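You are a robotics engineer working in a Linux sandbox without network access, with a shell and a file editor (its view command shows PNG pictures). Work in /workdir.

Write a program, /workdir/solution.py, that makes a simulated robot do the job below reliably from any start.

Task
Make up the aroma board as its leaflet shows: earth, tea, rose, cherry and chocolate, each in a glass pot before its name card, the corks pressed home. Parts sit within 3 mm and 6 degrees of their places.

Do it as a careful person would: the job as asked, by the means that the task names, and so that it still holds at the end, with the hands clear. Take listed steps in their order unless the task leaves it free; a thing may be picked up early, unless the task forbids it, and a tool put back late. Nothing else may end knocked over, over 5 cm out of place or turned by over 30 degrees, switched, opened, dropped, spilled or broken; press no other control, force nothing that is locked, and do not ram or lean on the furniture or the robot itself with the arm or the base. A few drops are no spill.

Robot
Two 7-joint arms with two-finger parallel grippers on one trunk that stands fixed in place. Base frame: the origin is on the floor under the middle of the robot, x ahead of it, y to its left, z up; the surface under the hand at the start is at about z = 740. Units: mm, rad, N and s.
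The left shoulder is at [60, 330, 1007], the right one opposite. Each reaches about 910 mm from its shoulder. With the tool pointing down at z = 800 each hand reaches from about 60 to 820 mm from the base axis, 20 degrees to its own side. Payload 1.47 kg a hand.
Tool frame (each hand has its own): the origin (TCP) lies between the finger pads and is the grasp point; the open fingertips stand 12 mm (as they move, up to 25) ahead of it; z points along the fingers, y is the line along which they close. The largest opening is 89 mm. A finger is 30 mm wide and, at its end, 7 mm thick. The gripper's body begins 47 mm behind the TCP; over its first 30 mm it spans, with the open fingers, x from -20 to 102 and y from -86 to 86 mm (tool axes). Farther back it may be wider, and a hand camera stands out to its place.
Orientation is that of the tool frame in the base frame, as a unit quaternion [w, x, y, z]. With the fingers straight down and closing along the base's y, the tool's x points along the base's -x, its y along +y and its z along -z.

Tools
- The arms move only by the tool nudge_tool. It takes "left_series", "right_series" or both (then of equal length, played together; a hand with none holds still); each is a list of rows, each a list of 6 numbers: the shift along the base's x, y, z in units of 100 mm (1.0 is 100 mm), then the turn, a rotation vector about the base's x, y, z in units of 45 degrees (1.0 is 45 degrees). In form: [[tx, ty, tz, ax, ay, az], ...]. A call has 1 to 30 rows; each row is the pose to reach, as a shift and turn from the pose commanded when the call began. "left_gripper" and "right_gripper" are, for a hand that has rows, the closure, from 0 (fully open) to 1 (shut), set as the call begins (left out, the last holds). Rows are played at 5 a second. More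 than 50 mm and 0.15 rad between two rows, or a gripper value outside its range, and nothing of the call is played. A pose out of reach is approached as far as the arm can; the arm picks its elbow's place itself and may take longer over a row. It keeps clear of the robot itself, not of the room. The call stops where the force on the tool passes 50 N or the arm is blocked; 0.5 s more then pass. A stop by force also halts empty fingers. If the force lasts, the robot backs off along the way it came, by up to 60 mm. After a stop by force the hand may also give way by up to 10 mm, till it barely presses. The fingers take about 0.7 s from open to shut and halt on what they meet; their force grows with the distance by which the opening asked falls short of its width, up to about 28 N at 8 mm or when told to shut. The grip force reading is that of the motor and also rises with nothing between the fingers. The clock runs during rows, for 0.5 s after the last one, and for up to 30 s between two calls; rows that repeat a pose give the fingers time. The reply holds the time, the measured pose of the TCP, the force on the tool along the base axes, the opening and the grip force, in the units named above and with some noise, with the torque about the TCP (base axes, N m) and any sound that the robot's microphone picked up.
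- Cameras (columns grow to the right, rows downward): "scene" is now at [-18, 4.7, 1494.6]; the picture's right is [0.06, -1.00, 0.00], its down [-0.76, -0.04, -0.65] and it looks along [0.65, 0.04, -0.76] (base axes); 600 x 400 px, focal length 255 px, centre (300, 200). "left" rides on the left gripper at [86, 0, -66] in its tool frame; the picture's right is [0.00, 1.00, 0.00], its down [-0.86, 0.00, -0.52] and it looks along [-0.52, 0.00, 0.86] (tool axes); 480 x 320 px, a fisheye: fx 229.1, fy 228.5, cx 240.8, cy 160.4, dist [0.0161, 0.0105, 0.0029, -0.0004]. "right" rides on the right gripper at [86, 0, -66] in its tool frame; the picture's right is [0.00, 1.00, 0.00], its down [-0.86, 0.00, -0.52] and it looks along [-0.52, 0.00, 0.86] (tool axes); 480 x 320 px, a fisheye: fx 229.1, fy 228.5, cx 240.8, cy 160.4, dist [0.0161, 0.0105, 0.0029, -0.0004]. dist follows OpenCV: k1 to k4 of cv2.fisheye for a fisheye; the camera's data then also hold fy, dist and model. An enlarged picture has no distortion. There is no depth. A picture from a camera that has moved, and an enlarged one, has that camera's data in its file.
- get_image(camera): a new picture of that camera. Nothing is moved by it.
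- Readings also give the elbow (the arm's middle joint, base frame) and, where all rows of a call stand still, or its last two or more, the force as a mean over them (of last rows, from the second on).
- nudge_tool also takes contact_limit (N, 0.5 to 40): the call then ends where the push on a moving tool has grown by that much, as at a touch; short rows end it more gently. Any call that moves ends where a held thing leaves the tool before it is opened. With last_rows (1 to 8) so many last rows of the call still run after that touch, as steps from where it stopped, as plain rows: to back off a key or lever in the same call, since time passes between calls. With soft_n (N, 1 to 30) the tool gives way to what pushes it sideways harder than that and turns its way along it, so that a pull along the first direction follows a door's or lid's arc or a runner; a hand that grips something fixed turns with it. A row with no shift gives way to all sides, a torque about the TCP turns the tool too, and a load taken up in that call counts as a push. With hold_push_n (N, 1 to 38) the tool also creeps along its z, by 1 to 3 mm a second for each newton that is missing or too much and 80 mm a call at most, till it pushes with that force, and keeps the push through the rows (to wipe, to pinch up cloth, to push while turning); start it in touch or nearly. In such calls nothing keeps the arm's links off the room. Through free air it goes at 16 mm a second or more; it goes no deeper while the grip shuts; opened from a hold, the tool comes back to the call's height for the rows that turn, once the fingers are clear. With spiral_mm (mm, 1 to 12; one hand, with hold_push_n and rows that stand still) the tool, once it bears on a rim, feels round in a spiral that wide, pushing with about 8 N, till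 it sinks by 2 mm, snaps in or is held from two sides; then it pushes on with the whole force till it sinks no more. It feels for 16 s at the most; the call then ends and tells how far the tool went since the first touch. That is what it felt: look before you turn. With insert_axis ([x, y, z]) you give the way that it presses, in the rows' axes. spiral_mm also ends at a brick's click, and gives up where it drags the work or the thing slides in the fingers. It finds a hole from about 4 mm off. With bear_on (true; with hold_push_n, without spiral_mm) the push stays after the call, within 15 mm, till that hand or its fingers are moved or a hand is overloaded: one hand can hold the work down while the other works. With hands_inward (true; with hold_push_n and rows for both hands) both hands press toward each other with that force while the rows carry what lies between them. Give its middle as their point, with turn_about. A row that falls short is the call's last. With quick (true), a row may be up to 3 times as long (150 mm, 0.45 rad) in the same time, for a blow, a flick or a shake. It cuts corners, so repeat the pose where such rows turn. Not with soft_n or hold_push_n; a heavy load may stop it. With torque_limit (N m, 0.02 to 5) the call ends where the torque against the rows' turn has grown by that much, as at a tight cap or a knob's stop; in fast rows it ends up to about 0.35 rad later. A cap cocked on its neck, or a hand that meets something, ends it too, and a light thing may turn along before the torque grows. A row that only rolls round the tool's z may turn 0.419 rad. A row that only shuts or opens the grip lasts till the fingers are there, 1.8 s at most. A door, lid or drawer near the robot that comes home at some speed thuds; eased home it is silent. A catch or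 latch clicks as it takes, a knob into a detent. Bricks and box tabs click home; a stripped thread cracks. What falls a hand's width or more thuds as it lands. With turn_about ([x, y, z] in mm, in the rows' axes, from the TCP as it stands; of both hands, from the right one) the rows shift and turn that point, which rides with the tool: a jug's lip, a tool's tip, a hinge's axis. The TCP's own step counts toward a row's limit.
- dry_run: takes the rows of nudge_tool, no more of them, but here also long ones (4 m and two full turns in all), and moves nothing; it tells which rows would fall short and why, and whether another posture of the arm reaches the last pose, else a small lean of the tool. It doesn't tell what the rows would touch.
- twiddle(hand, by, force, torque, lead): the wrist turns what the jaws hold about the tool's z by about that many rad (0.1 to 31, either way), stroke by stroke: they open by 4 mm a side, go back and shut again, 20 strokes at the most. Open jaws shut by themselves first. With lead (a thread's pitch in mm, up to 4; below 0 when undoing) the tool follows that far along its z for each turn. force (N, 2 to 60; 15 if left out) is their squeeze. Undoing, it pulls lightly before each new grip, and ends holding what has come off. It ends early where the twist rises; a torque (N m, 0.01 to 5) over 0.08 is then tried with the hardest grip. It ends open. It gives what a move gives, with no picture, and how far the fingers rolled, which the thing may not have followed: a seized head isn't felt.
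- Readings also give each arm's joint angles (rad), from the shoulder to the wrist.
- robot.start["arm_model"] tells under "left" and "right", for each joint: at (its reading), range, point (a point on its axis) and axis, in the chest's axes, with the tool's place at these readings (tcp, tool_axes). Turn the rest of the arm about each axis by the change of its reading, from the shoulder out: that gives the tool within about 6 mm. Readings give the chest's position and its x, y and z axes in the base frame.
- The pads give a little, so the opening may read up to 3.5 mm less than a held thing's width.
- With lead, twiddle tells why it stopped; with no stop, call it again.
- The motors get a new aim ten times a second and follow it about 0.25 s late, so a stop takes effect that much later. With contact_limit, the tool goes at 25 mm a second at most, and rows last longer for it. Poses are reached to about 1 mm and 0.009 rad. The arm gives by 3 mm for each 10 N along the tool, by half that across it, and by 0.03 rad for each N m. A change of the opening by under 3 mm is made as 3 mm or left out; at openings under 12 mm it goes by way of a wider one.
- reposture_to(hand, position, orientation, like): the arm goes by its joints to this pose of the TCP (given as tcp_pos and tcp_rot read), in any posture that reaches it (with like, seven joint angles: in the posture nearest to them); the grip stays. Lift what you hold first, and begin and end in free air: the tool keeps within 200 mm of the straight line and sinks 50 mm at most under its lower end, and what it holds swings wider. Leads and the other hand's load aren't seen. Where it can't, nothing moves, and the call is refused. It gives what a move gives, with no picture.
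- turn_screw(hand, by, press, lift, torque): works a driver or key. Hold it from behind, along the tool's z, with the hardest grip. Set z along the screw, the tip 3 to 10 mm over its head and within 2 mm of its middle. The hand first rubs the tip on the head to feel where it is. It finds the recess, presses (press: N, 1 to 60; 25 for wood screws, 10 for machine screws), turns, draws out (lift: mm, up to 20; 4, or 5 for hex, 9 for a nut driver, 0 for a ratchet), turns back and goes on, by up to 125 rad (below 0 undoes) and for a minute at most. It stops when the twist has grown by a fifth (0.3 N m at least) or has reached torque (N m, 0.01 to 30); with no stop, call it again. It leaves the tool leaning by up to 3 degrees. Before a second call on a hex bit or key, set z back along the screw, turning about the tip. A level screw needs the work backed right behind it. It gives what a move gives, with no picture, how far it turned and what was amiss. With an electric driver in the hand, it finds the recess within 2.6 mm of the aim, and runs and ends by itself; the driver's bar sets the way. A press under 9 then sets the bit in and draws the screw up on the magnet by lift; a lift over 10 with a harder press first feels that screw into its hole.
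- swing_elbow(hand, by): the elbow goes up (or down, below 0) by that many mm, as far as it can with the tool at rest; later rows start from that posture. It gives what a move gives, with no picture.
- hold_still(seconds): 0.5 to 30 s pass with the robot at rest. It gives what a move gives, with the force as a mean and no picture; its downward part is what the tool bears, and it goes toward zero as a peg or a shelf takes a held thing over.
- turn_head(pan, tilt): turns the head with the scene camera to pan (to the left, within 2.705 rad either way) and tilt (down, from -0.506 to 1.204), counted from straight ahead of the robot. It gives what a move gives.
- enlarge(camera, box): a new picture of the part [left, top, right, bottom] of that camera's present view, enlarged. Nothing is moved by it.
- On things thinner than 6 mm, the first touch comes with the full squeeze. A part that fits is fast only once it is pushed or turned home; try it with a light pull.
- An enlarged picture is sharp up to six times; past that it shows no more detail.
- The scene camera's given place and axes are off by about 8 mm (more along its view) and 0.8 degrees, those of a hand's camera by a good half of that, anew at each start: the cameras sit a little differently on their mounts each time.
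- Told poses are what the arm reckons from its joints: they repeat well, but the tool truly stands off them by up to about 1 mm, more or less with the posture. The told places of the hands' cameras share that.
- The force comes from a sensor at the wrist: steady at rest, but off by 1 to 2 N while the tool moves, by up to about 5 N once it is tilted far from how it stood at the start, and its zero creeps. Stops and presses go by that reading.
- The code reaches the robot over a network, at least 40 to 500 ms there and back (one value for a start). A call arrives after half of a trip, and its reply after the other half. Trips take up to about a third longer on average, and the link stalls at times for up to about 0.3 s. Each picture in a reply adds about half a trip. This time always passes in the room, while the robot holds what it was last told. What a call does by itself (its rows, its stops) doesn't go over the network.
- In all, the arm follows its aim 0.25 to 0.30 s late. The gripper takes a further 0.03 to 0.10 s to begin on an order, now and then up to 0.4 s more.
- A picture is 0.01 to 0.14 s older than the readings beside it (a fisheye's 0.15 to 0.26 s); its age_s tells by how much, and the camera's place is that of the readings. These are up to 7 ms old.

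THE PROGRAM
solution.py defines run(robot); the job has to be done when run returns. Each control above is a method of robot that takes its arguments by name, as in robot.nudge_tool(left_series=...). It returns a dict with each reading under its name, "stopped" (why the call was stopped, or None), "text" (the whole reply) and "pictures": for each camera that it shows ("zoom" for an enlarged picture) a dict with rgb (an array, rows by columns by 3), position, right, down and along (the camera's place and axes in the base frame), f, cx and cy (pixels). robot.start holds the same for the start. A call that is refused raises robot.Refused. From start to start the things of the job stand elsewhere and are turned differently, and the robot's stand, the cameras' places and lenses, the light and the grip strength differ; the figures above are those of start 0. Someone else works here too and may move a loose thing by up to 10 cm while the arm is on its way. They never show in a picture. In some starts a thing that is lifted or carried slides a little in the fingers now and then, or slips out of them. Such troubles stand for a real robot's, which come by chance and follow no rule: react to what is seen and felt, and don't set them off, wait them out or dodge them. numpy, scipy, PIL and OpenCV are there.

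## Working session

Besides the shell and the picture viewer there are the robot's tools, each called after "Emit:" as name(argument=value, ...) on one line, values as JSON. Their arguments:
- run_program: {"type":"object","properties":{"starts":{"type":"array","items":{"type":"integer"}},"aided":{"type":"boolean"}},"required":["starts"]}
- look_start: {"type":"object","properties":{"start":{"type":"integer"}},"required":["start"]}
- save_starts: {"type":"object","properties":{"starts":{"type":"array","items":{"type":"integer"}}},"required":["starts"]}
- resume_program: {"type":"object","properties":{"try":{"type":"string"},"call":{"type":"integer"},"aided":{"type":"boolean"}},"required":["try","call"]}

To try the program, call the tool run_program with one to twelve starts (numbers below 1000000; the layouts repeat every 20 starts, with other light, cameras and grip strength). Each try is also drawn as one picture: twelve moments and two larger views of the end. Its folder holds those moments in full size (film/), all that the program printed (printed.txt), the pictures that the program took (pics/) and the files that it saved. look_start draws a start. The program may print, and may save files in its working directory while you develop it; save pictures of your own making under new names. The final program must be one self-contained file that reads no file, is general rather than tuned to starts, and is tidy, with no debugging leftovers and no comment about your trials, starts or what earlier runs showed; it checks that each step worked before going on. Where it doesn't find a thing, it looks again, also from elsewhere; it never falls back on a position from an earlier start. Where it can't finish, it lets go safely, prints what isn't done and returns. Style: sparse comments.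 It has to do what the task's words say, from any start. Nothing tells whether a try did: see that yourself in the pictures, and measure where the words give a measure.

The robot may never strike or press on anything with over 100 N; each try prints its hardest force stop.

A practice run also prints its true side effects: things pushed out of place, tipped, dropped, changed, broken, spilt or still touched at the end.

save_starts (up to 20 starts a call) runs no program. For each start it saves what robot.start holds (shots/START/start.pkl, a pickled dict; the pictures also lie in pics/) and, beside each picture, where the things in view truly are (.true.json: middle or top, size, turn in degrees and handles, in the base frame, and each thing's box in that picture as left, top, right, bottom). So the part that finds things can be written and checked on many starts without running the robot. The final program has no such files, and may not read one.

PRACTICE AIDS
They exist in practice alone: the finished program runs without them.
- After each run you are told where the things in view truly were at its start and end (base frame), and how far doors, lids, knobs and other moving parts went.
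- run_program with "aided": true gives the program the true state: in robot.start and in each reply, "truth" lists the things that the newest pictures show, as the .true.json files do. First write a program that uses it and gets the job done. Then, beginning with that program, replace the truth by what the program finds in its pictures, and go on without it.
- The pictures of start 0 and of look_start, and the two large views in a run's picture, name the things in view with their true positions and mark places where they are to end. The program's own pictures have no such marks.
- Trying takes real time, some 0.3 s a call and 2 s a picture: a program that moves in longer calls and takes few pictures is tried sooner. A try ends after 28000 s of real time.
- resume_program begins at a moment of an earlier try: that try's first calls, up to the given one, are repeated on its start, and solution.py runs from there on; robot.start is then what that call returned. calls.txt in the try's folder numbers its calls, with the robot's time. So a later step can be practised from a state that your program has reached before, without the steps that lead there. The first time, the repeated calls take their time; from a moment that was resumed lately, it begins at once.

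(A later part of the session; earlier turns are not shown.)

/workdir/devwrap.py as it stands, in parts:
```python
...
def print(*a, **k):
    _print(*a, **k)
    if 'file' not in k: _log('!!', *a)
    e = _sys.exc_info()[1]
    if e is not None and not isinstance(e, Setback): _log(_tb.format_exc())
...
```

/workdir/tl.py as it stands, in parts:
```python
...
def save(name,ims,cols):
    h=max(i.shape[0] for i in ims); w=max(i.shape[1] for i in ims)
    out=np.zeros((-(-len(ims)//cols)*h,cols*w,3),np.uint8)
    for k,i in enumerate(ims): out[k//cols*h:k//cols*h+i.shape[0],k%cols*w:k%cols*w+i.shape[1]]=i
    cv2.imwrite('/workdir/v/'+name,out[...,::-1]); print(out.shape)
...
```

View /workdir/runs/018_start22/film.png

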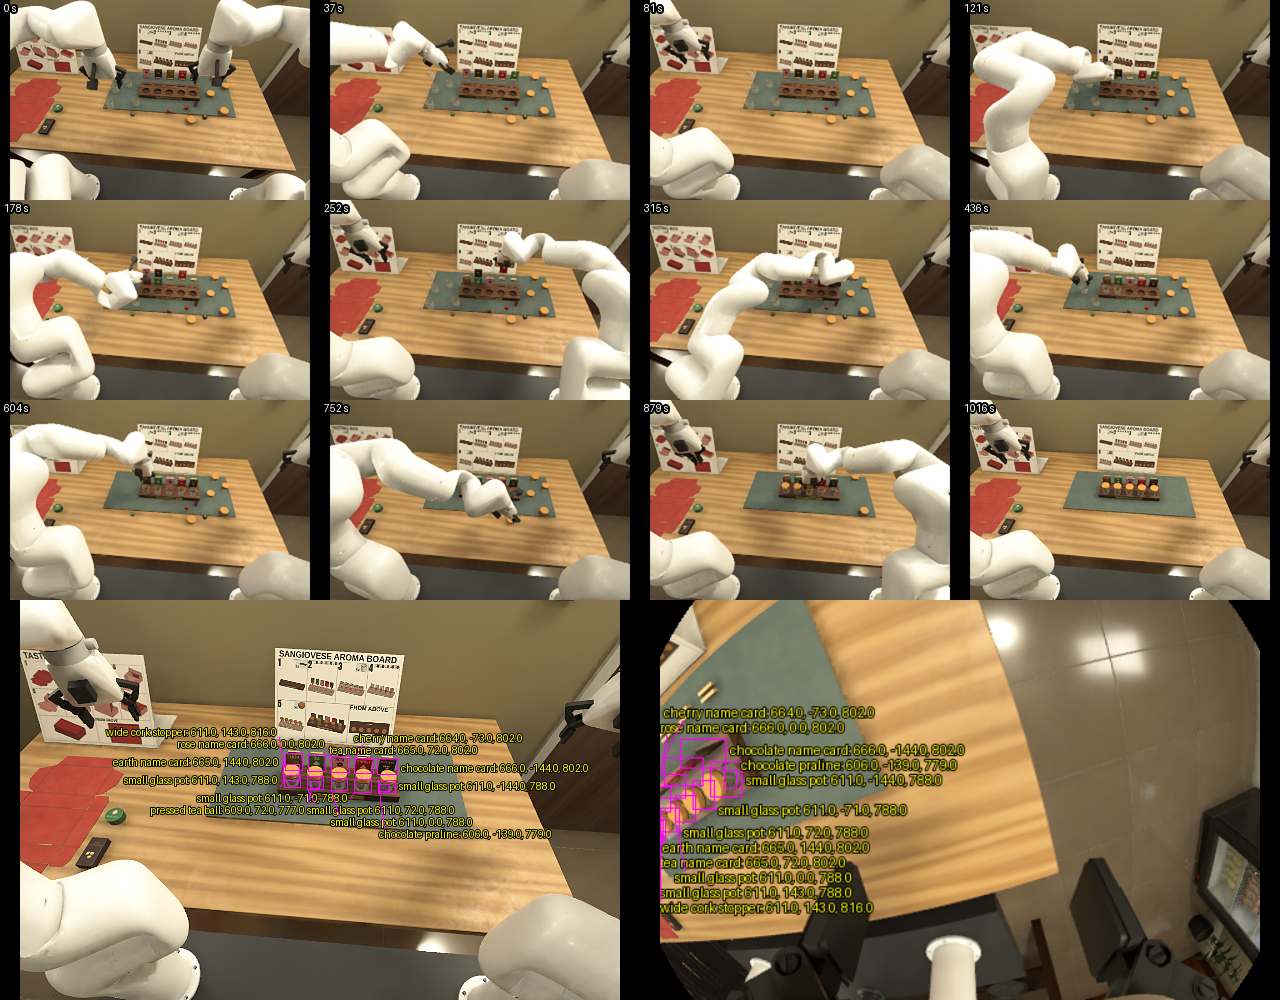

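View /workdir/runs/018_start23/film.png

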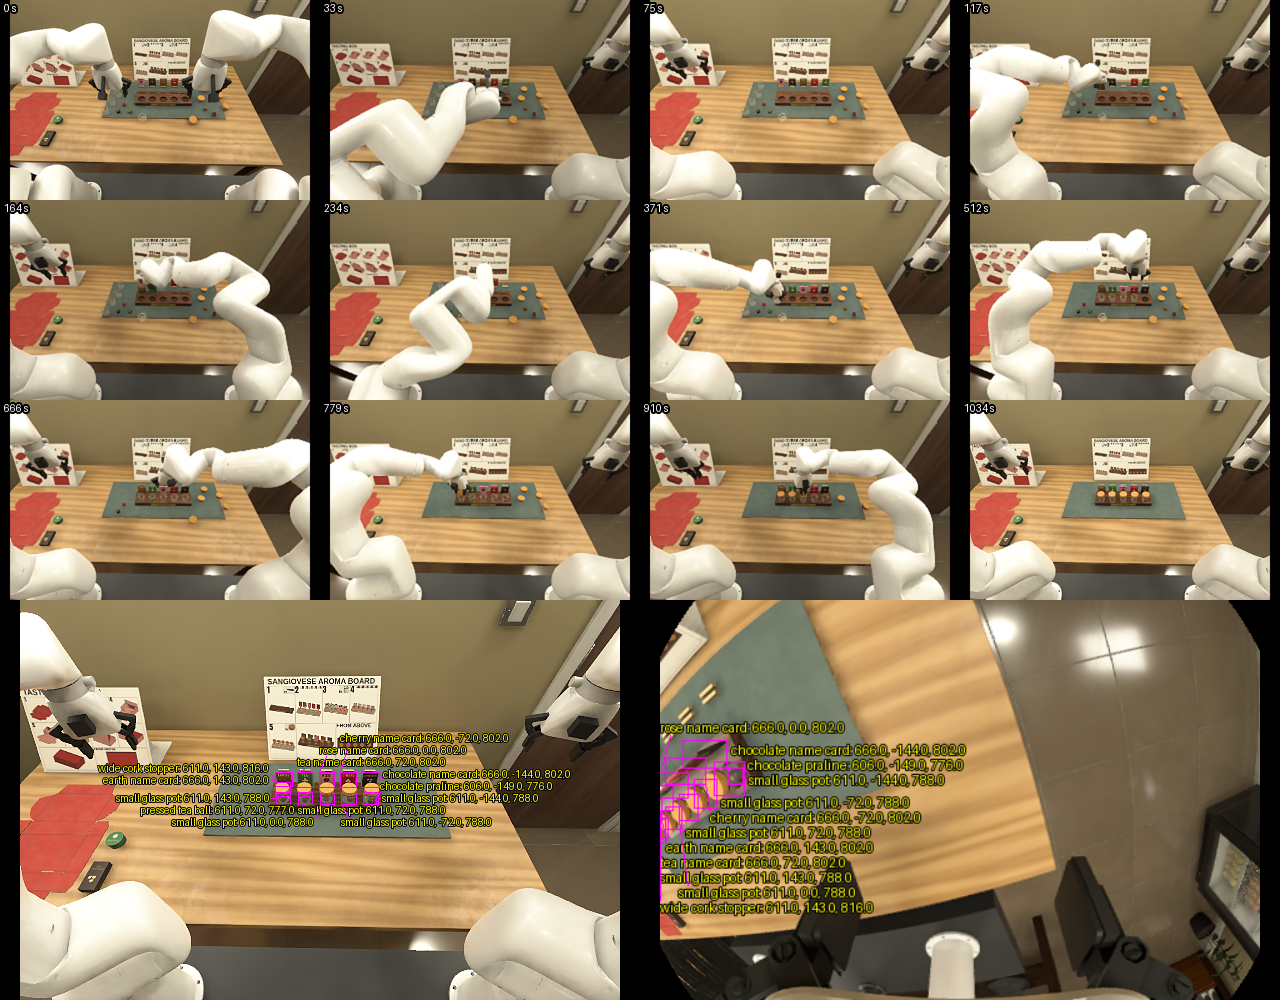

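```bash
cd /workdir && cat > endv.py <<'E'
import sys,glob,os
from PIL import Image,ImageDraw
ims=[]
for r in sys.argv[2:]:
    z=sorted(glob.glob(f'runs/{r}/pics/*_zoom.png'),key=lambda p:int(os.path.basename(p).split('_')[0]))
    im=Image.open(z[-1]).convert('RGB'); ImageDraw.Draw(im).text((4,4),r+' '+os.path.basename(z[-1]),fill=(255,255,0)); ims.append(im)
w,h=ims[0].size
W=2;H=(len(ims)+1)//2
o=Image.new('RGB',(w*W,h*H))
for i,im in enumerate(ims):o.paste(im.resize((w,h)),((i%W)*w,(i//W)*h))
o.save(sys.argv[1]);print(o.size)
E
python endv.py end018.png 018_start20 018_start21 018_start22 018_start23; tail -30 runs/018_start20/calls.txt | cut -c1-220
```

```text
(960, 960)
611 920.3 s nudge_tool
612 921.6 s nudge_tool
613 922.9 s nudge_tool
614 924.3 s nudge_tool
615 925.6 s nudge_tool
616 926.9 s nudge_tool
617 928.2 s nudge_tool
618 929.5 s nudge_tool
619 930.8 s nudge_tool
620 932.4 s nudge_tool
621 933.8 s reposture_to
622 934.0 s dry_run
623 937.0 s nudge_tool
624 937.1 s enlarge
625 937.5 s dry_run
626 939.0 s nudge_tool
627 939.1 s enlarge
628 939.5 s dry_run
629 941.2 s nudge_tool
630 941.4 s enlarge
631 943.1 s nudge_tool
632 946.0 s reposture_to
633 946.2 s dry_run
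634 950.1 s nudge_tool
635 950.2 s enlarge
636 950.6 s dry_run
637 952.0 s nudge_tool
638 952.2 s enlarge
639 953.7 s nudge_tool
640 955.9 s reposture_to
```

```bash
cd /workdir && cat > endv.py <<'E'
import sys,glob,os
from PIL import Image,ImageDraw
rs=sys.argv[2:];S=300
o=Image.new('RGB',(S*5,S*len(rs)))
for j,r in enumerate(rs):
    z=sorted(glob.glob(f'runs/{r}/pics/*_zoom.png'),key=lambda p:int(os.path.basename(p).split('_')[0]))[-5:]
    for i,p in enumerate(z):
        im=Image.open(p).convert('RGB').resize((S,S)); ImageDraw.Draw(im).text((4,4),r+' '+os.path.basename(p),fill=(255,255,0)); o.paste(im,(i*S,j*S))
o.save(sys.argv[1]);print(o.size)
E
python endv.py end018.png 018_start20 018_start21 018_start22 018_start23; ls start0/pics; cat start0/pics/000_scene.true.json 2>/dev/null | head -c 1500
```

```text
(1500, 1200)
000_left.json
000_left.png
000_right.json
000_right.png
000_scene.json
000_scene.png
```

View /workdir/end018.png

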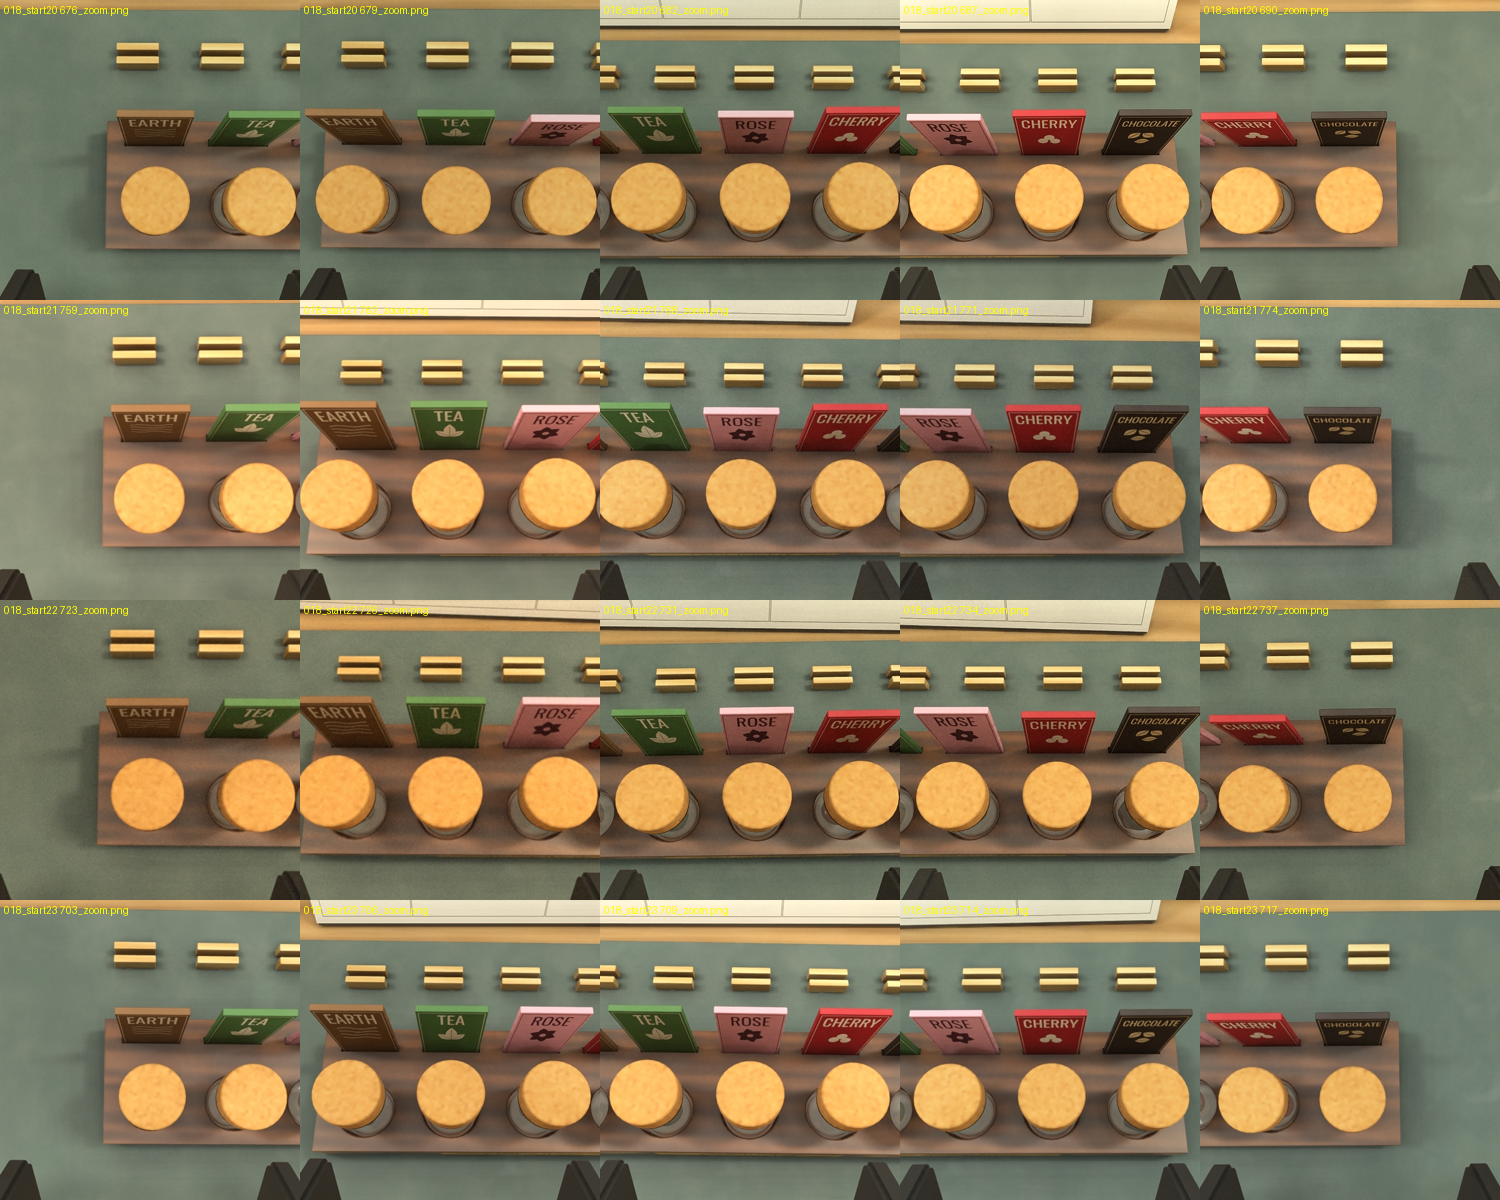

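View /workdir/start0/pics/000_scene.png

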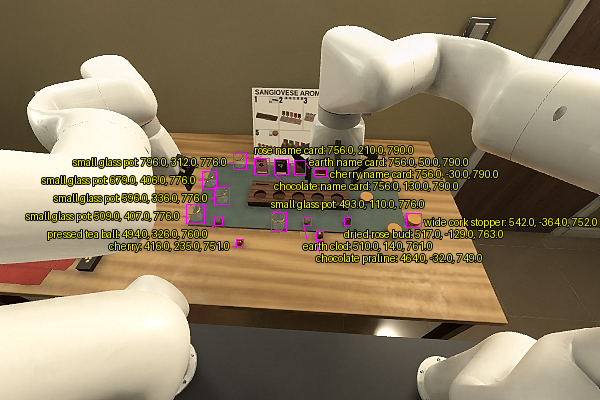

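```bash
cd /workdir && sed -n 1,90p src/a_base.py; grep -n "def \|^class " src/f_job.py src/g_job.py src/e_plan.py src/d_arm.py
```

```text
"""Makes up the aroma board: cards, pots, aromas, corks. Units: mm, N, degrees."""
from contextlib import contextmanager, suppress
from dataclasses import dataclass, replace
from functools import lru_cache, partial
from itertools import islice

import cv2
import numpy as np
from scipy.ndimage import maximum_filter, median_filter
from scipy.optimize import linear_sum_assignment
from scipy.spatial.transform import Rotation

NAMES = ('earth', 'tea', 'rose', 'cherry', 'chocolate')  # left to right, as on the leaflet
X, Y, Z = np.eye(3)

# The kit. The board's frame lies on its top, in the middle of the middle recess.
TABLE_Z, MAT_THICKNESS, BOARD_THICKNESS = 740., 10., 27.5
MAT_HALF = np.array([165., 385.])
PITCH, RECESS_RADIUS, SEAT_DEPTH = 72., 24.4, 16.
SLOT_X, SLOT_LENGTH, SLOT_WIDTH = 55., 51.4, 6.2
BOARD_FRONT, BOARD_BACK, BOARD_END = -35.8, 73.8, 185.
HALF = {'card': np.array([2.5, 25., 40.]), 'pot': np.array([23., 23., 26.]),
        'cork': np.array([23.5, 23.5, 12.]), 'aroma': np.array([12.3, 12.3, 11.5])}
BORDER_INSET, MOUTH_RADIUS, RIM_Z = 1.8, 20.6, 25.5
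PLUG_LENGTH, PLUG_RADIUS = 10., 18.


def unit(v):
    return v / (np.linalg.norm(v, axis=-1, keepdims=True) + 1e-12)


def length(v):
    return np.linalg.norm(v, axis=-1)


def spin(rotvec):
    return Rotation.from_rotvec(rotvec).as_matrix()


def turn(axis, degrees):
    return spin(np.radians(degrees) * np.asarray(axis, float))


def rotvec(R):
    return Rotation.from_matrix(R).as_rotvec()


def angle(a, b):
    return np.degrees(np.arccos(np.clip(unit(a) @ unit(b), -1, 1)))


def apart(a, b):
    """The angle between two poses."""
    return np.degrees(length(rotvec(a.R @ b.R.T)))


def swing(a, b):
    """The smallest rotation that takes direction a to direction b."""
    return turn(unit(np.cross(a, b)), angle(a, b))


def lattice(*reaches, step):
    """Points within these reaches of the origin along x, y and z."""
    axes = [np.arange(-(r // step), r // step + 1) * step for r in reaches]
    return np.stack(np.meshgrid(*axes), -1).reshape(-1, 3)


def shell(low, high, step):
    """Points on the faces of a box."""
    axes = [np.linspace(a, b, int(np.ceil((b - a) / step)) + 1) for a, b in zip(low, high)]
    points = np.stack(np.meshgrid(*axes), -1).reshape(-1, 3)
    return points[((points == low) | (points == high)).any(1)]


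def corners(low, high):
    return np.array([[x, y, z] for x in (low[0], high[0]) for y in (low[1], high[1])
                     for z in (low[2], high[2])], float)


@dataclass
class Pose:
    p: np.ndarray
    R: np.ndarray

    def __matmul__(self, other):
        return Pose(self.p + self.R @ other.p, self.R @ other.R)

    def inverse(self):
        return Pose(-self.R.T @ self.p, self.R.T)

src/f_job.py:8:def rim_of(view, thing):
src/f_job.py:16:def overlap(a, b):
src/f_job.py:20:class Bench:
src/f_job.py:23:    def __init__(self, robot):
src/f_job.py:33:    def seat(self, kind, index):
src/f_job.py:36:    def seated(self):
src/f_job.py:39:    def room(self, without=None):
src/f_job.py:42:    def vacant(self, kind):
src/f_job.py:45:    def park(self, *hands):
src/f_job.py:52:    def travel(self, hand, goal, opening=None):
src/f_job.py:66:    def view_of(self, hand, at, half, *how):
src/f_job.py:78:    def nearer_hand(self, at):
src/f_job.py:81:    def head_view(self, middle, half):
src/f_job.py:90:    def find_site(self):
src/f_job.py:104:    def calibrate(self, hand):
src/f_job.py:124:    def align_head(self, view):
src/f_job.py:136:    def prepare(self):
src/f_job.py:146:    def things_in(self, view, middle, half, sought=STEPS):
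src/f_job.py:155:    def follow_board(self, view):
src/f_job.py:162:    def survey(self):
src/f_job.py:182:    def take_in(self, found):
src/f_job.py:190:    def scan(self, at, kind, *how):
src/f_job.py:196:    def sweep_places(self, near):
src/g_job.py:10:class Job(Bench):
src/g_job.py:11:    def __init__(self, robot):
src/g_job.py:18:    def plan(self, thing, index, hands, keep=None):
src/g_job.py:24:    def choose(self, kind, index):
src/g_job.py:43:    def look_for(self, lost):
src/g_job.py:58:    def search(self, kind, index):
src/g_job.py:74:    def spot(self, hand, guess, heading):
src/g_job.py:99:    def confirm(self, hand, thing, first):
src/g_job.py:111:    def fetch(self, guess, plan, index):
src/g_job.py:135:    def close_on(self, hand, thing, plan):
src/g_job.py:152:    def check_load(self, hand, view):
src/g_job.py:168:    def find_seat(self, view, kind, index):
src/g_job.py:187:    def look_at_seat(self, hand, index, back):
src/g_job.py:206:    def approach(self, hand, index):
src/g_job.py:224:    def drop_in(self, hand, index):
src/g_job.py:232:    def insert(self, hand, index):
src/g_job.py:250:    def put_away(self, hand):
src/g_job.py:264:    def press(self, hand, cork):
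src/g_job.py:291:    def seen_seated(self, view, kind, index):
src/g_job.py:306:    def inspect(self, hand, kind, index, from_here=False):
src/g_job.py:319:    def review(self):
src/g_job.py:330:    def undone(self):
src/g_job.py:334:    def unpressed(self):
src/g_job.py:340:    def trying(self, what):
src/g_job.py:351:    def put_in(self, hand, index):
src/g_job.py:365:    def due(self, kind, index):
src/g_job.py:368:    def place(self, kind, index):
src/g_job.py:393:    def free_hands(self):
src/g_job.py:404:    def press_rest(self):
src/g_job.py:412:    def make_up(self):
src/g_job.py:433:def run(robot):
src/e_plan.py:11:def seat_of(board, kind, index):
src/e_plan.py:16:class Room:
src/e_plan.py:19:    def __init__(self, site, things):
src/e_plan.py:33:    def aside(self, points):
src/e_plan.py:39:    def leaflet(self, points):
src/e_plan.py:44:    def clearance(self, points):
src/e_plan.py:53:    def rise(self, points, margin):
src/e_plan.py:63:class Plan:
src/e_plan.py:74:def settled(thing):
src/e_plan.py:83:def turns_of(kind):
src/e_plan.py:88:def holds_on(thing):
src/e_plan.py:91:    def leaning(leans, best, places):
src/e_plan.py:95:    def either_way(leans, places):
src/e_plan.py:121:def grazes(thing):
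src/e_plan.py:126:def width_along(thing, direction):
src/e_plan.py:132:def crowding(gap):
src/e_plan.py:136:def grasps(thing, hand, room, keep=None):
src/e_plan.py:169:def putting(kind, seat, hand, grip, width, room, lift=0.):
src/e_plan.py:181:def best_plan(kind, ways, seat, room, lift):
src/e_plan.py:193:def plan_seating(kind, ways, seat, room):
src/e_plan.py:199:def free_spots(room, thing, R):
src/e_plan.py:213:def plan_aside(thing, ways, room):
src/e_plan.py:227:def vantage(hand, at, room, distance=225., lean=28., heading=0., normal=None):
src/e_plan.py:242:def route(hand, goal, room, opening):
src/d_arm.py:10:class Setback(Exception):
src/d_arm.py:14:class Shortfall(Setback):
src/d_arm.py:18:def tool_turn(lean, heading):
src/d_arm.py:23:def heading_of(R):
src/d_arm.py:28:def tip_length(opening):
src/d_arm.py:33:def finger(opening, side):
src/d_arm.py:40:def gripper(opening):
src/d_arm.py:49:def way_out(tool):
src/d_arm.py:54:def part_way(a, b, share):
src/d_arm.py:58:def between(a, b, step, turn_step=6.5):
src/d_arm.py:64:def along(poses, step, turn_step=6.5):
src/d_arm.py:68:class Hand:
src/d_arm.py:69:    def __init__(self, robot, side):
src/d_arm.py:78:    def note(self, reply):
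src/d_arm.py:87:    def strain(self, tool):
src/d_arm.py:99:    def twisted(self):
src/d_arm.py:102:    def series(self, poses):
src/d_arm.py:106:    def reaches(self, waypoints):
src/d_arm.py:110:    def play(self, poses, opening=None, **options):
src/d_arm.py:126:    def arrived(self):
src/d_arm.py:133:    def move(self, goal, opening=None, wary=False):
src/d_arm.py:146:    def settle(self, goal):
src/d_arm.py:153:    def rise(self, height):
src/d_arm.py:160:    def feel(self, by, limit=3., step=4.):
src/d_arm.py:167:    def set_opening(self, opening):
src/d_arm.py:170:    def grip(self, width):
src/d_arm.py:177:    def holds(self):
src/d_arm.py:180:    def let_go(self, wider, up):
src/d_arm.py:185:    def reposture(self, pose):
src/d_arm.py:197:    def look(self, at, half=120):
src/d_arm.py:208:    def mask(self, view):
src/d_arm.py:214:    def held(self):
```

```bash
cd /workdir && cat src/g_job.py
```

```text
# ---------------------------------------------------------------- the job

ENTRY_DEPTH = {'card': SEAT_DEPTH, 'pot': SEAT_DEPTH, 'cork': PLUG_LENGTH}
NEEDS = {'aroma': 'pot', 'cork': 'aroma'}
NUDGES = np.array([(0, 0), (0, 0), (1, 0), (-1, 0), (0, 1), (0, -1), (1, 1), (-1, -1), (1, -1), (-1, 1), (2, 0)])


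class Job(Bench):
    def __init__(self, robot):
        super().__init__(robot)
        self.pressed = set()
        self.lost = None

    # ------------------------------------------------------------ choosing

    def plan(self, thing, index, hands, keep=None):
        room = self.room(thing)
        ways = [replace(way, cost=way.cost + 5 * thing.tries.count(hand) ** 2)
                for hand in hands for way in grasps(thing, hand, room, keep)]
        return plan_seating(thing.kind, ways, self.seat(thing.kind, index), room) or plan_aside(thing, ways, room)

    def choose(self, kind, index):
        """The thing for this seat and its plan. Of like things, the other seats get their share."""
        self.ghosts += [t for t in self.loose if len(t.tries) > 3]
        self.loose = [t for t in self.loose if len(t.tries) <= 3]
        things, seats = [t for t in self.loose if t.kind == kind], [index]
        if kind in TINTS:
            named = name_them(things, [NAMES[i] for i in self.vacant(kind)])
            things = [t for t in named if t.name == NAMES[index]]
        else:
            seats += [i for i in self.vacant(kind) if i != index]
        plans = [[self.plan(t, i, self.hands) for t in things] for i in seats]
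        costs = np.array([[p.cost + 10 * max(.75 - t.quality, 0) if p else 200 for p, t in zip(row, things)]
                          for row in plans])
        costs[0] = 1.5 * costs[0] - 250
        for i, j in zip(*linear_sum_assignment(costs)):
            if i == 0 and plans[0][j]:
                return things[j], plans[0][j]
        return None

    def look_for(self, lost):
        """Looks for a thing about the place where it was last known to be."""
        self.upset.add(lost.kind)
        at = np.r_[lost.p[:2], self.site.ground(lost.p) + 10]
        for how in ((280, 20, 0), (250, 55, 0), (260, 45, 50), (260, 45, -50)):
            self.scan(at, lost.kind, *how)
            like = [t for t in self.loose if t.kind == lost.kind and t.quality > .6 and t.name == lost.name]
            if len(like) >= (1 if lost.name else len(self.vacant(lost.kind))):
                return
        for index in self.vacant(lost.kind):
            seat = self.seat(lost.kind, index)
            if length((seat.p - at)[:2]) < 100 and lost.name in ('', NAMES[index]):
                self.inspect(self.nearer_hand(seat.p), lost.kind, index)
        self.survey()

    def search(self, kind, index):
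        """Looks ever more closely until there is a thing for this seat, and a way to take it."""
        known = [t.p for t in self.loose if t.kind == kind and t.name in ('', NAMES[index])]
        looks = [self.survey] + [partial(self.scan, at, kind, 240, 30) for at in known]
        looks += [partial(self.scan, at, kind, 300, 45) for at in self.sweep_places(self.seat(kind, index).p)]
        choice = self.choose(kind, index)
        while looks and not choice:
            self.upset.add(kind)
            looks.pop(0)()
            choice = self.choose(kind, index)
        if not choice:
            self.ghosts = []
        return choice

    # ------------------------------------------------------------ picking up

    def spot(self, hand, guess, heading):
        """Looks at a thing from above and finds it, also if it has been moved."""
        normal = guess.pose.R[:, 0] if guess.kind == 'card' else guess.axis if abs(guess.axis[2]) < .5 else None
        view = self.view_of(hand, guess.p, 130, 225, 50 if guess.sunk else 30, heading, normal)
        self.loose.remove(guess)
        found = self.things_in(view, guess.p, 140, [guess.kind])
        like = [t for t in found if t.kind == guess.kind and (t.quality > .58 or t.support > .6)]
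        if guess.kind in TINTS:
            like = [t for t in like if t.likeness[NAMES.index(guess.name)] > max(.08, .6 * t.likeness.max())]
        else:
            like = [t for t in like if not any(overlap(t, other) for other in self.loose)]
        thing = min(like, key=lambda t: length(t.p - guess.p) - 150 * t.quality, default=None)
        self.take_in([t for t in found if t is not thing and t.kind != 'card'])
        if not thing:
            self.ghosts.append(guess)
            self.lost = guess
            raise Setback(f"the {guess.kind} isn't where it was")
        thing = replace(thing, name=guess.name, close=True, tries=guess.tries)
        if thing.kind == 'card':
            thing = pin_down([view], thing, self.site)
        if thing.kind == 'aroma':
            thing.rim = rim_of(view, thing)
        self.loose = [t for t in self.loose if not overlap(t, thing)] + [thing]
        return thing, view

    def confirm(self, hand, thing, first):
        """Pins the thing down with a second look from just above it."""
        views = [first, hand.look(thing.p, 110)]
        seen = pin_down(views, thing, self.site)
        if seen.support < .4 or follows(views[1], seen) < (.25 if fallen(thing) else .4):
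            raise Setback(f'the {thing.kind} has moved')
        rest = np.r_[seen.p[:2], self.site.ground(seen.p) + HALF[thing.kind][2]]
        if angle(seen.axis, Z) < 7 and abs(seen.p[2] - rest[2]) < 4:
            upright = Pose(rest, swing(seen.axis, Z) @ seen.pose.R)
            seen = fit(views, seen, [8, 8, .3, .3, .3, 10], 2, prior=upright)
        thing.pose, thing.scale = settled(seen).pose, seen.scale

    def fetch(self, guess, plan, index):
        hand, heading = plan.hand, heading_of(plan.pick.R)
        guess.tries += (hand,)
        thing, first = self.spot(hand, guess, heading)
        plan = self.plan(thing, index, [hand])
        above = (plan.pick.shifted(58 * way_out(plan.pick)) if plan
                 else vantage(hand, thing.p, self.room(), 190, 10, heading + 60))
        if above:
            self.travel(hand, above, min(plan.opening + 12, FULL_OPENING) if plan else None)
            self.confirm(hand, thing, first)
            plan = self.plan(thing, index, [hand], above)
        if not plan:
            raise Setback(f"the {hand.side} hand can't take the {thing.kind} there")
        up = way_out(plan.pick)
        if apart(plan.pick, hand.aim) > 8 or length(np.cross(plan.pick.p - hand.aim.p, up)) > 15:
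            self.travel(hand, plan.pick.shifted(58 * up), plan.opening)
        hand.move(plan.pick.shifted(38 * up), plan.opening)
        self.close_on(hand, thing, plan)
        self.loose.remove(thing)
        short = (plan.pick.p - hand.pose.p) @ hand.pose.R * [1, 0, 1]
        hand.load = replace(thing, pose=plan.grip.shifted(short), sunk=0, tries=())
        hand.move(hand.aim.shifted(20 * up), wary=True)
        return plan

    def close_on(self, hand, thing, plan):
        """Lowers the fingers round the thing and shuts them. Beside a fallen card they feel for the ground."""
        up, growth = way_out(plan.pick), tip_length(plan.width) - tip_length(plan.opening) + .3
        beyond = (growth + 1.5) * grazes(thing)
        if hand.feel(plan.pick.p - beyond * up - hand.aim.p, 4, 2.5 if grazes(thing) else 4):
            if (hand.pose.p - plan.pick.p) @ up > 3 + 2 * grazes(thing):
                raise Setback(f'the fingers met something beside the {thing.kind}')
            hand.move(hand.aim.shifted((growth if grazes(thing) else 1) * up))
        elif beyond:
            hand.move(plan.pick)
        hand.grip(plan.width)
        if abs(hand.opening - plan.width) > (7 if thing.kind == 'aroma' else 3) or not hand.holds():
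            hand.set_opening(plan.opening)
            raise Setback(f'the {thing.kind} is not between the fingers')

    # ------------------------------------------------------------ putting in

    def check_load(self, hand, view):
        """Measures how the thing sits in the fingers, as it may have slid or turned."""
        expected, across = hand.held(), hand.pose.R[:, 1]
        if expected.kind == 'aroma':
            return
        level = unit(np.cross(across, Z))
        frame, skew = np.c_[level, across, np.cross(level, across)], 4 if expected.kind == 'card' else 1
        turns = [turn(across, pitch) @ turn(expected.axis, yaw)
                 for pitch in range(-27, 28, 3) for yaw in ((-6, 0, 6) if expected.kind == 'card' else (0,))]
        seen = seek([view], expected, lattice(12, 0, 15, step=1.5) @ frame.T, turns, [6, 1, 6, .4, 8, skew], frame)
        slid, turned = abs(seen.p[2] - expected.p[2]) > 2.8, angle(seen.axis, expected.axis) > 3.5
        play = [6, 1, 6 if slid or turned else .8, .4, 8 if turned else 1.5, skew]
        seen = fit([view], seen, play, 1.5, frame, expected.pose)
        if seen.support > .5:
            hand.load = replace(seen, pose=hand.pose.inverse() @ seen.pose)

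    def find_seat(self, view, kind, index):
        """Where the thing has to go, as this picture shows it; or None."""
        if kind in NEEDS:
            seat = self.seat(kind, index)
            pot = seek([view], Thing('pot', self.seat('pot', index)), lattice(8, 8, 0, step=2), [np.eye(3)],
                       [6, 6, 1, .5, .5, .01])
            there = pot.support > .5 and gilding(view, pot) > .5
            return seat.shifted((pot.pose.out(RIM_Z * Z) - seat.p) * [1, 1, 0]) if there else None
        for thing in self.seated():
            if thing.kind == 'card':
                view.hide(thing.hull())
        board = fit([view], self.site.board, [4, 4, 1, .01, .01, .5], 4)
        if board.support < .6:
            board = max(board, board_near(view, board, 28), key=lambda b: b.support)
        if board.support < .45:
            return None
        self.site.board = board
        return self.seat(kind, index)

    def look_at_seat(self, hand, index, back):
        """Brings the thing next to its seat and measures both in one picture. Returns the seat, or None."""
        kind, room = hand.load.kind, self.room()
        seat, over = self.seat(kind, index), (RIM_OVER_AROMA + 30) * (kind == 'aroma')
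        _, put = putting(kind, seat, hand, hand.load.pose, hand.opening, room, over)
        if not put:
            raise Setback(f"the {kind} can't be put in as it is held")
        ahead = unit(np.cross(Z, put.R[:, 1]))
        camera = put.R @ (CAMERA.p - hand.load.p) @ ahead
        back += np.copysign(12, camera) if kind == 'card' else max(camera - 5, 52)
        beside = put.shifted((over or ENTRY_DEPTH[kind] + 18) * Z - back * ahead)
        points = beside.out(np.vstack([gripper(round(hand.opening)), hand.load.hull() - 6 * beside.R[2]]))
        self.travel(hand, beside.shifted(max(room.rise(points, 11), 0) * Z))
        mouth = np.r_[seat.p[:2], self.site.board.p[2] + RIM_OVER_AROMA * (kind in NEEDS)]
        view = hand.look((hand.held().p + mouth) / 2, 135)
        self.check_load(hand, view)
        hand.mask(view)
        return self.find_seat(view, kind, index)

    def approach(self, hand, index):
        """The tool's pose that seats the held thing. If there is no seat, it is put down to take stock."""
        kind = hand.load.kind
        seat = self.look_at_seat(hand, index, 0) or self.look_at_seat(hand, index, 18)
        if not seat:
            self.put_away(hand)
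            self.survey()
            if kind in NEEDS:
                self.inspect(hand, 'pot', index)
            raise Setback(f'the seat for the {kind} is not where it was')
        held = hand.held()
        if kind == 'card':
            righting = seat.R @ turn(Z, 180 * (held.pose.R[:, 0] @ seat.R[:, 0] < 0)) @ held.pose.R.T
        else:
            righting = swing(held.axis, Z) if kind != 'aroma' else np.eye(3)
        R = righting @ hand.pose.R
        return Pose(seat.p - R @ hand.load.p, R)

    def drop_in(self, hand, index):
        """Holds the aroma in its pot's mouth, the fingertips just clear of the rim."""
        tool = self.approach(hand, index)
        rim = self.seat('aroma', index).p[2] + RIM_OVER_AROMA
        tool = tool.shifted((rim + 2.5 - tool.out(gripper(round(hand.opening)))[:, 2].min()) * Z)
        self.travel(hand, tool)
        hand.settle(tool)

    def insert(self, hand, index):
        """Lowers the thing into its seat; where it meets the seat's edge, it looks again and tries next to that."""
        kind = hand.load.kind
        depth = ENTRY_DEPTH[kind]
        for nudge in NUDGES * (.8 if kind == 'card' else 1.5):
            home = self.approach(hand, index)
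            start = home.shifted(np.r_[nudge, depth + 9])
            self.travel(hand, start)
            hand.settle(start)
            hand.snapped = False
            hand.feel(-(depth + 14) * Z, step=1.3 if kind == 'card' else 2.5)
            if 3.5 < hand.pose.p[2] - home.p[2] < depth - 3.5:
                hand.feel((home.p[2] - 8 - hand.aim.p[2]) * Z, 6, 2)
            if hand.pose.p[2] - home.p[2] < depth / 2:
                return
            hand.rise(start.p[2])
        raise Setback(f"the {kind} doesn't go in")

    def put_away(self, hand):
        """Puts the held thing down: on a free spot or, if there is none, right where it is."""
        self.check_load(hand, hand.look(hand.held().p))
        room, way = self.room(), Plan(0, hand, hand.aim, hand.load.pose, hand.opening, hand.opening)
        plan = plan_aside(hand.held(), [way], room)
        put = plan.put if plan else hand.aim.shifted(room.rise(hand.held().hull(), 0) * Z)
        self.travel(hand, put.shifted(18 * Z))
        hand.feel(-32 * Z, step=2.5)
        hand.move(hand.aim.shifted(.5 * Z))
        held = hand.held()
        self.upset.add(held.kind)
        self.loose.append(settled(replace(held, close=True, sunk=standing(held.kind, held.pose).sunk)))
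        hand.let_go(10, 50)

    def press(self, hand, cork):
        """Presses a cork with the fingertips until it snaps, keeping the push upright."""
        room, points, options = self.room(), gripper(14), []
        for lean in (0, 10, 20, 30):
            for heading in HEADINGS:
                R = tool_turn(lean, heading)
                tool = Pose(cork.pose.out(cork.half[2] * Z) - R @ [-15 * (lean > 0), 0, tip_length(14)], R)
                options.append((hand.strain(tool) + lean / 8 + apart(tool, hand.aim) / 60, tool))
        tool = next((t for cost, t in sorted(options, key=lambda o: o[0])
                     if cost < np.inf and room.clearance(t.out(points) + 6 * Z) > 3), None)
        if not tool:
            return False
        self.travel(hand, tool.shifted(20 * Z), 14)
        hand.settle(tool.shifted(6 * Z))
        rest, firm = hand.force, False
        for _ in range(20 * hand.feel(-12 * Z)):
            push = hand.force - rest
            firm = hand.snapped or push[2] > 40
            if firm:
                break
            hand.play([hand.aim.shifted(np.r_[np.clip(.6 * push[:2], -3, 3), -3])] * 3)
        hand.play(between(hand.aim, Pose(hand.pose.p + 2 * Z, hand.aim.R), 8))
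        hand.move(tool.shifted(45 * Z))
        return firm

    # ------------------------------------------------------------ checking

    def seen_seated(self, view, kind, index):
        """The thing in its seat as a picture shows it, or None."""
        seat = standing(kind, self.seat(kind, index), NAMES[index])
        if kind == 'aroma':
            seen = seek([view], seat, lattice(8, 8, 0, step=1), [np.eye(3)], [6, 6, 1.5, .01, .01, 2])
            colour = likeness(tint(view, face_of(seen, view.eye), self.site.white(view)), kind)[index]
            clear = seen.support > .5 and (follows(view, seen) > .7 or colour > .08)
            return seen if clear and length(seen.p - seat.p) < 12 else None
        for thing in self.seated():
            if kind == 'card' and thing.kind != 'card':
                view.hide(thing.hull())
        seen = seek([view], seat, lattice(4, 4, 0, step=1), [np.eye(3)], [6, 6, 3, 4, 4, 2])
        off, clear = seen.p - seat.p, seen.support > .6 and (kind != 'pot' or gilding(view, seen) > .5)
        return seen if clear and max(length(off[:2]), abs(off[2])) < 5 and angle(seen.axis, Z) < 7 else None

    def inspect(self, hand, kind, index, from_here=False):
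        """Looks whether a thing sits in its seat, and notes that."""
        at = self.seat(kind, index).p
        seen = from_here and self.seen_seated(hand.look(at, 100), kind, index)
        for lean, heading in ((45 if kind == 'card' else 25, heading_of(hand.aim.R)), (35, -30 * hand.sign)):
            seen = seen or self.seen_seated(self.view_of(hand, at, 100, 200, lean, heading), kind, index)
        if seen:
            self.done.add((kind, index))
            self.loose = [t for t in self.loose if not (t.kind == kind and overlap(t, seen))]
        else:
            self.done.discard((kind, index))
        return seen

    def review(self):
        """Looks at every card and cork once more."""
        for index in range(len(NAMES)):
            at = self.seat('cork', index).p + 25 * X
            hand = self.nearer_hand(at)
            with self.trying(f'{NAMES[index]}, last look'):
                view = self.view_of(hand, at, 100, 210, 42)
                for kind in ('cork', 'card'):
                    if (kind, index) in self.done and not self.seen_seated(view, kind, index):
                        self.inspect(hand, kind, index)

    def undone(self):
        missing = [f'{NAMES[i]} {kind}' for kind in STEPS for i in self.vacant(kind)]
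        return missing + [f'pressing the {NAMES[i]} cork' for i in self.unpressed()]

    def unpressed(self):
        return [i for kind, i in sorted(self.done) if kind == 'cork' and i not in self.pressed]

    # ------------------------------------------------------------ the whole

    @contextmanager
    def trying(self, what):
        """After a setback: notes what has been lost and brings the hands up into free air."""
        try:
            yield
        except (Setback, self.robot.Refused) as setback:
            print(f'{what}: {setback}')
            for hand in self.hands:
                if hand.load and not hand.holds():
                    self.lost, hand.load = hand.held(), None
                hand.rise(TABLE_Z + 140)

    def put_in(self, hand, index):
        kind = hand.load.kind
        (self.drop_in if kind == 'aroma' else self.insert)(hand, index)
        self.lost = hand.held()
        hand.let_go(8, 40)
        seen = self.inspect(hand, kind, index, from_here=kind != 'aroma')
        if not seen:
            raise Setback(f'the {kind} is not seated')
        self.lost = None
        if kind == 'cork':
            self.pressed.discard(index)
            if self.press(hand, seen):
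                self.pressed.add(index)

    def due(self, kind, index):
        return (kind, index) not in self.done and (kind not in NEEDS or (NEEDS[kind], index) in self.done)

    def place(self, kind, index):
        """Fills one seat. A thing that twice fails to go in is put down and taken anew."""
        chances = 0
        for _ in range(8):
            with self.trying(f'{NAMES[index]} {kind}'):
                hand = next((hand for hand in self.hands if hand.load), None)
                if self.lost:
                    lost, self.lost = self.lost, None
                    self.look_for(lost)
                if not self.due(kind, index):
                    break
                if not hand:
                    choice = self.search(kind, index)
                    if not choice:
                        print(f'{NAMES[index]} {kind}: none is within reach')
                        break
                    plan = self.fetch(*choice, index)
                    hand, chances = plan.hand, 0 if plan.aside else 2
                chances -= 1
                if chances < 0:
                    self.put_away(hand)
                else:
                    self.put_in(hand, index)
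        self.free_hands()

    def free_hands(self):
        for hand in self.hands:
            with self.trying('putting down'):
                if hand.load:
                    self.put_away(hand)
            with self.trying('letting go'):
                if hand.load:
                    hand.feel(-120 * Z)
                    self.lost = hand.held()
                    hand.let_go(10, 50)

    def press_rest(self):
        for hand in self.hands:
            for index in self.unpressed():
                with self.trying(f'pressing the {NAMES[index]} cork'):
                    cork, hand.snapped = self.inspect(hand, 'cork', index), False
                    if cork and self.press(hand, cork):
                        self.pressed.add(index)

    def make_up(self):
        for _ in range(3):
            with self.trying('getting ready'):
                self.prepare()
                break
        else:
            return
        for _ in range(2):
            for kind in STEPS:
                for index in 2 * self.vacant(kind):
                    if self.due(kind, index):
                        self.place(kind, index)
                if kind != 'cork':
                    with self.trying('taking stock'):
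                        self.survey()
            self.press_rest()
            self.review()
            if not self.undone():
                break


def run(robot):
    job = Job(robot)
    try:
        job.make_up()
    except Exception as error:
        print(f'Giving up: {error!r}')
    job.free_hands()
    with job.trying('clearing the hands'):
        job.park(*job.hands)
    print('Not done: ' + ', '.join(job.undone()) if job.undone() else 'The aroma board is made up.')
```

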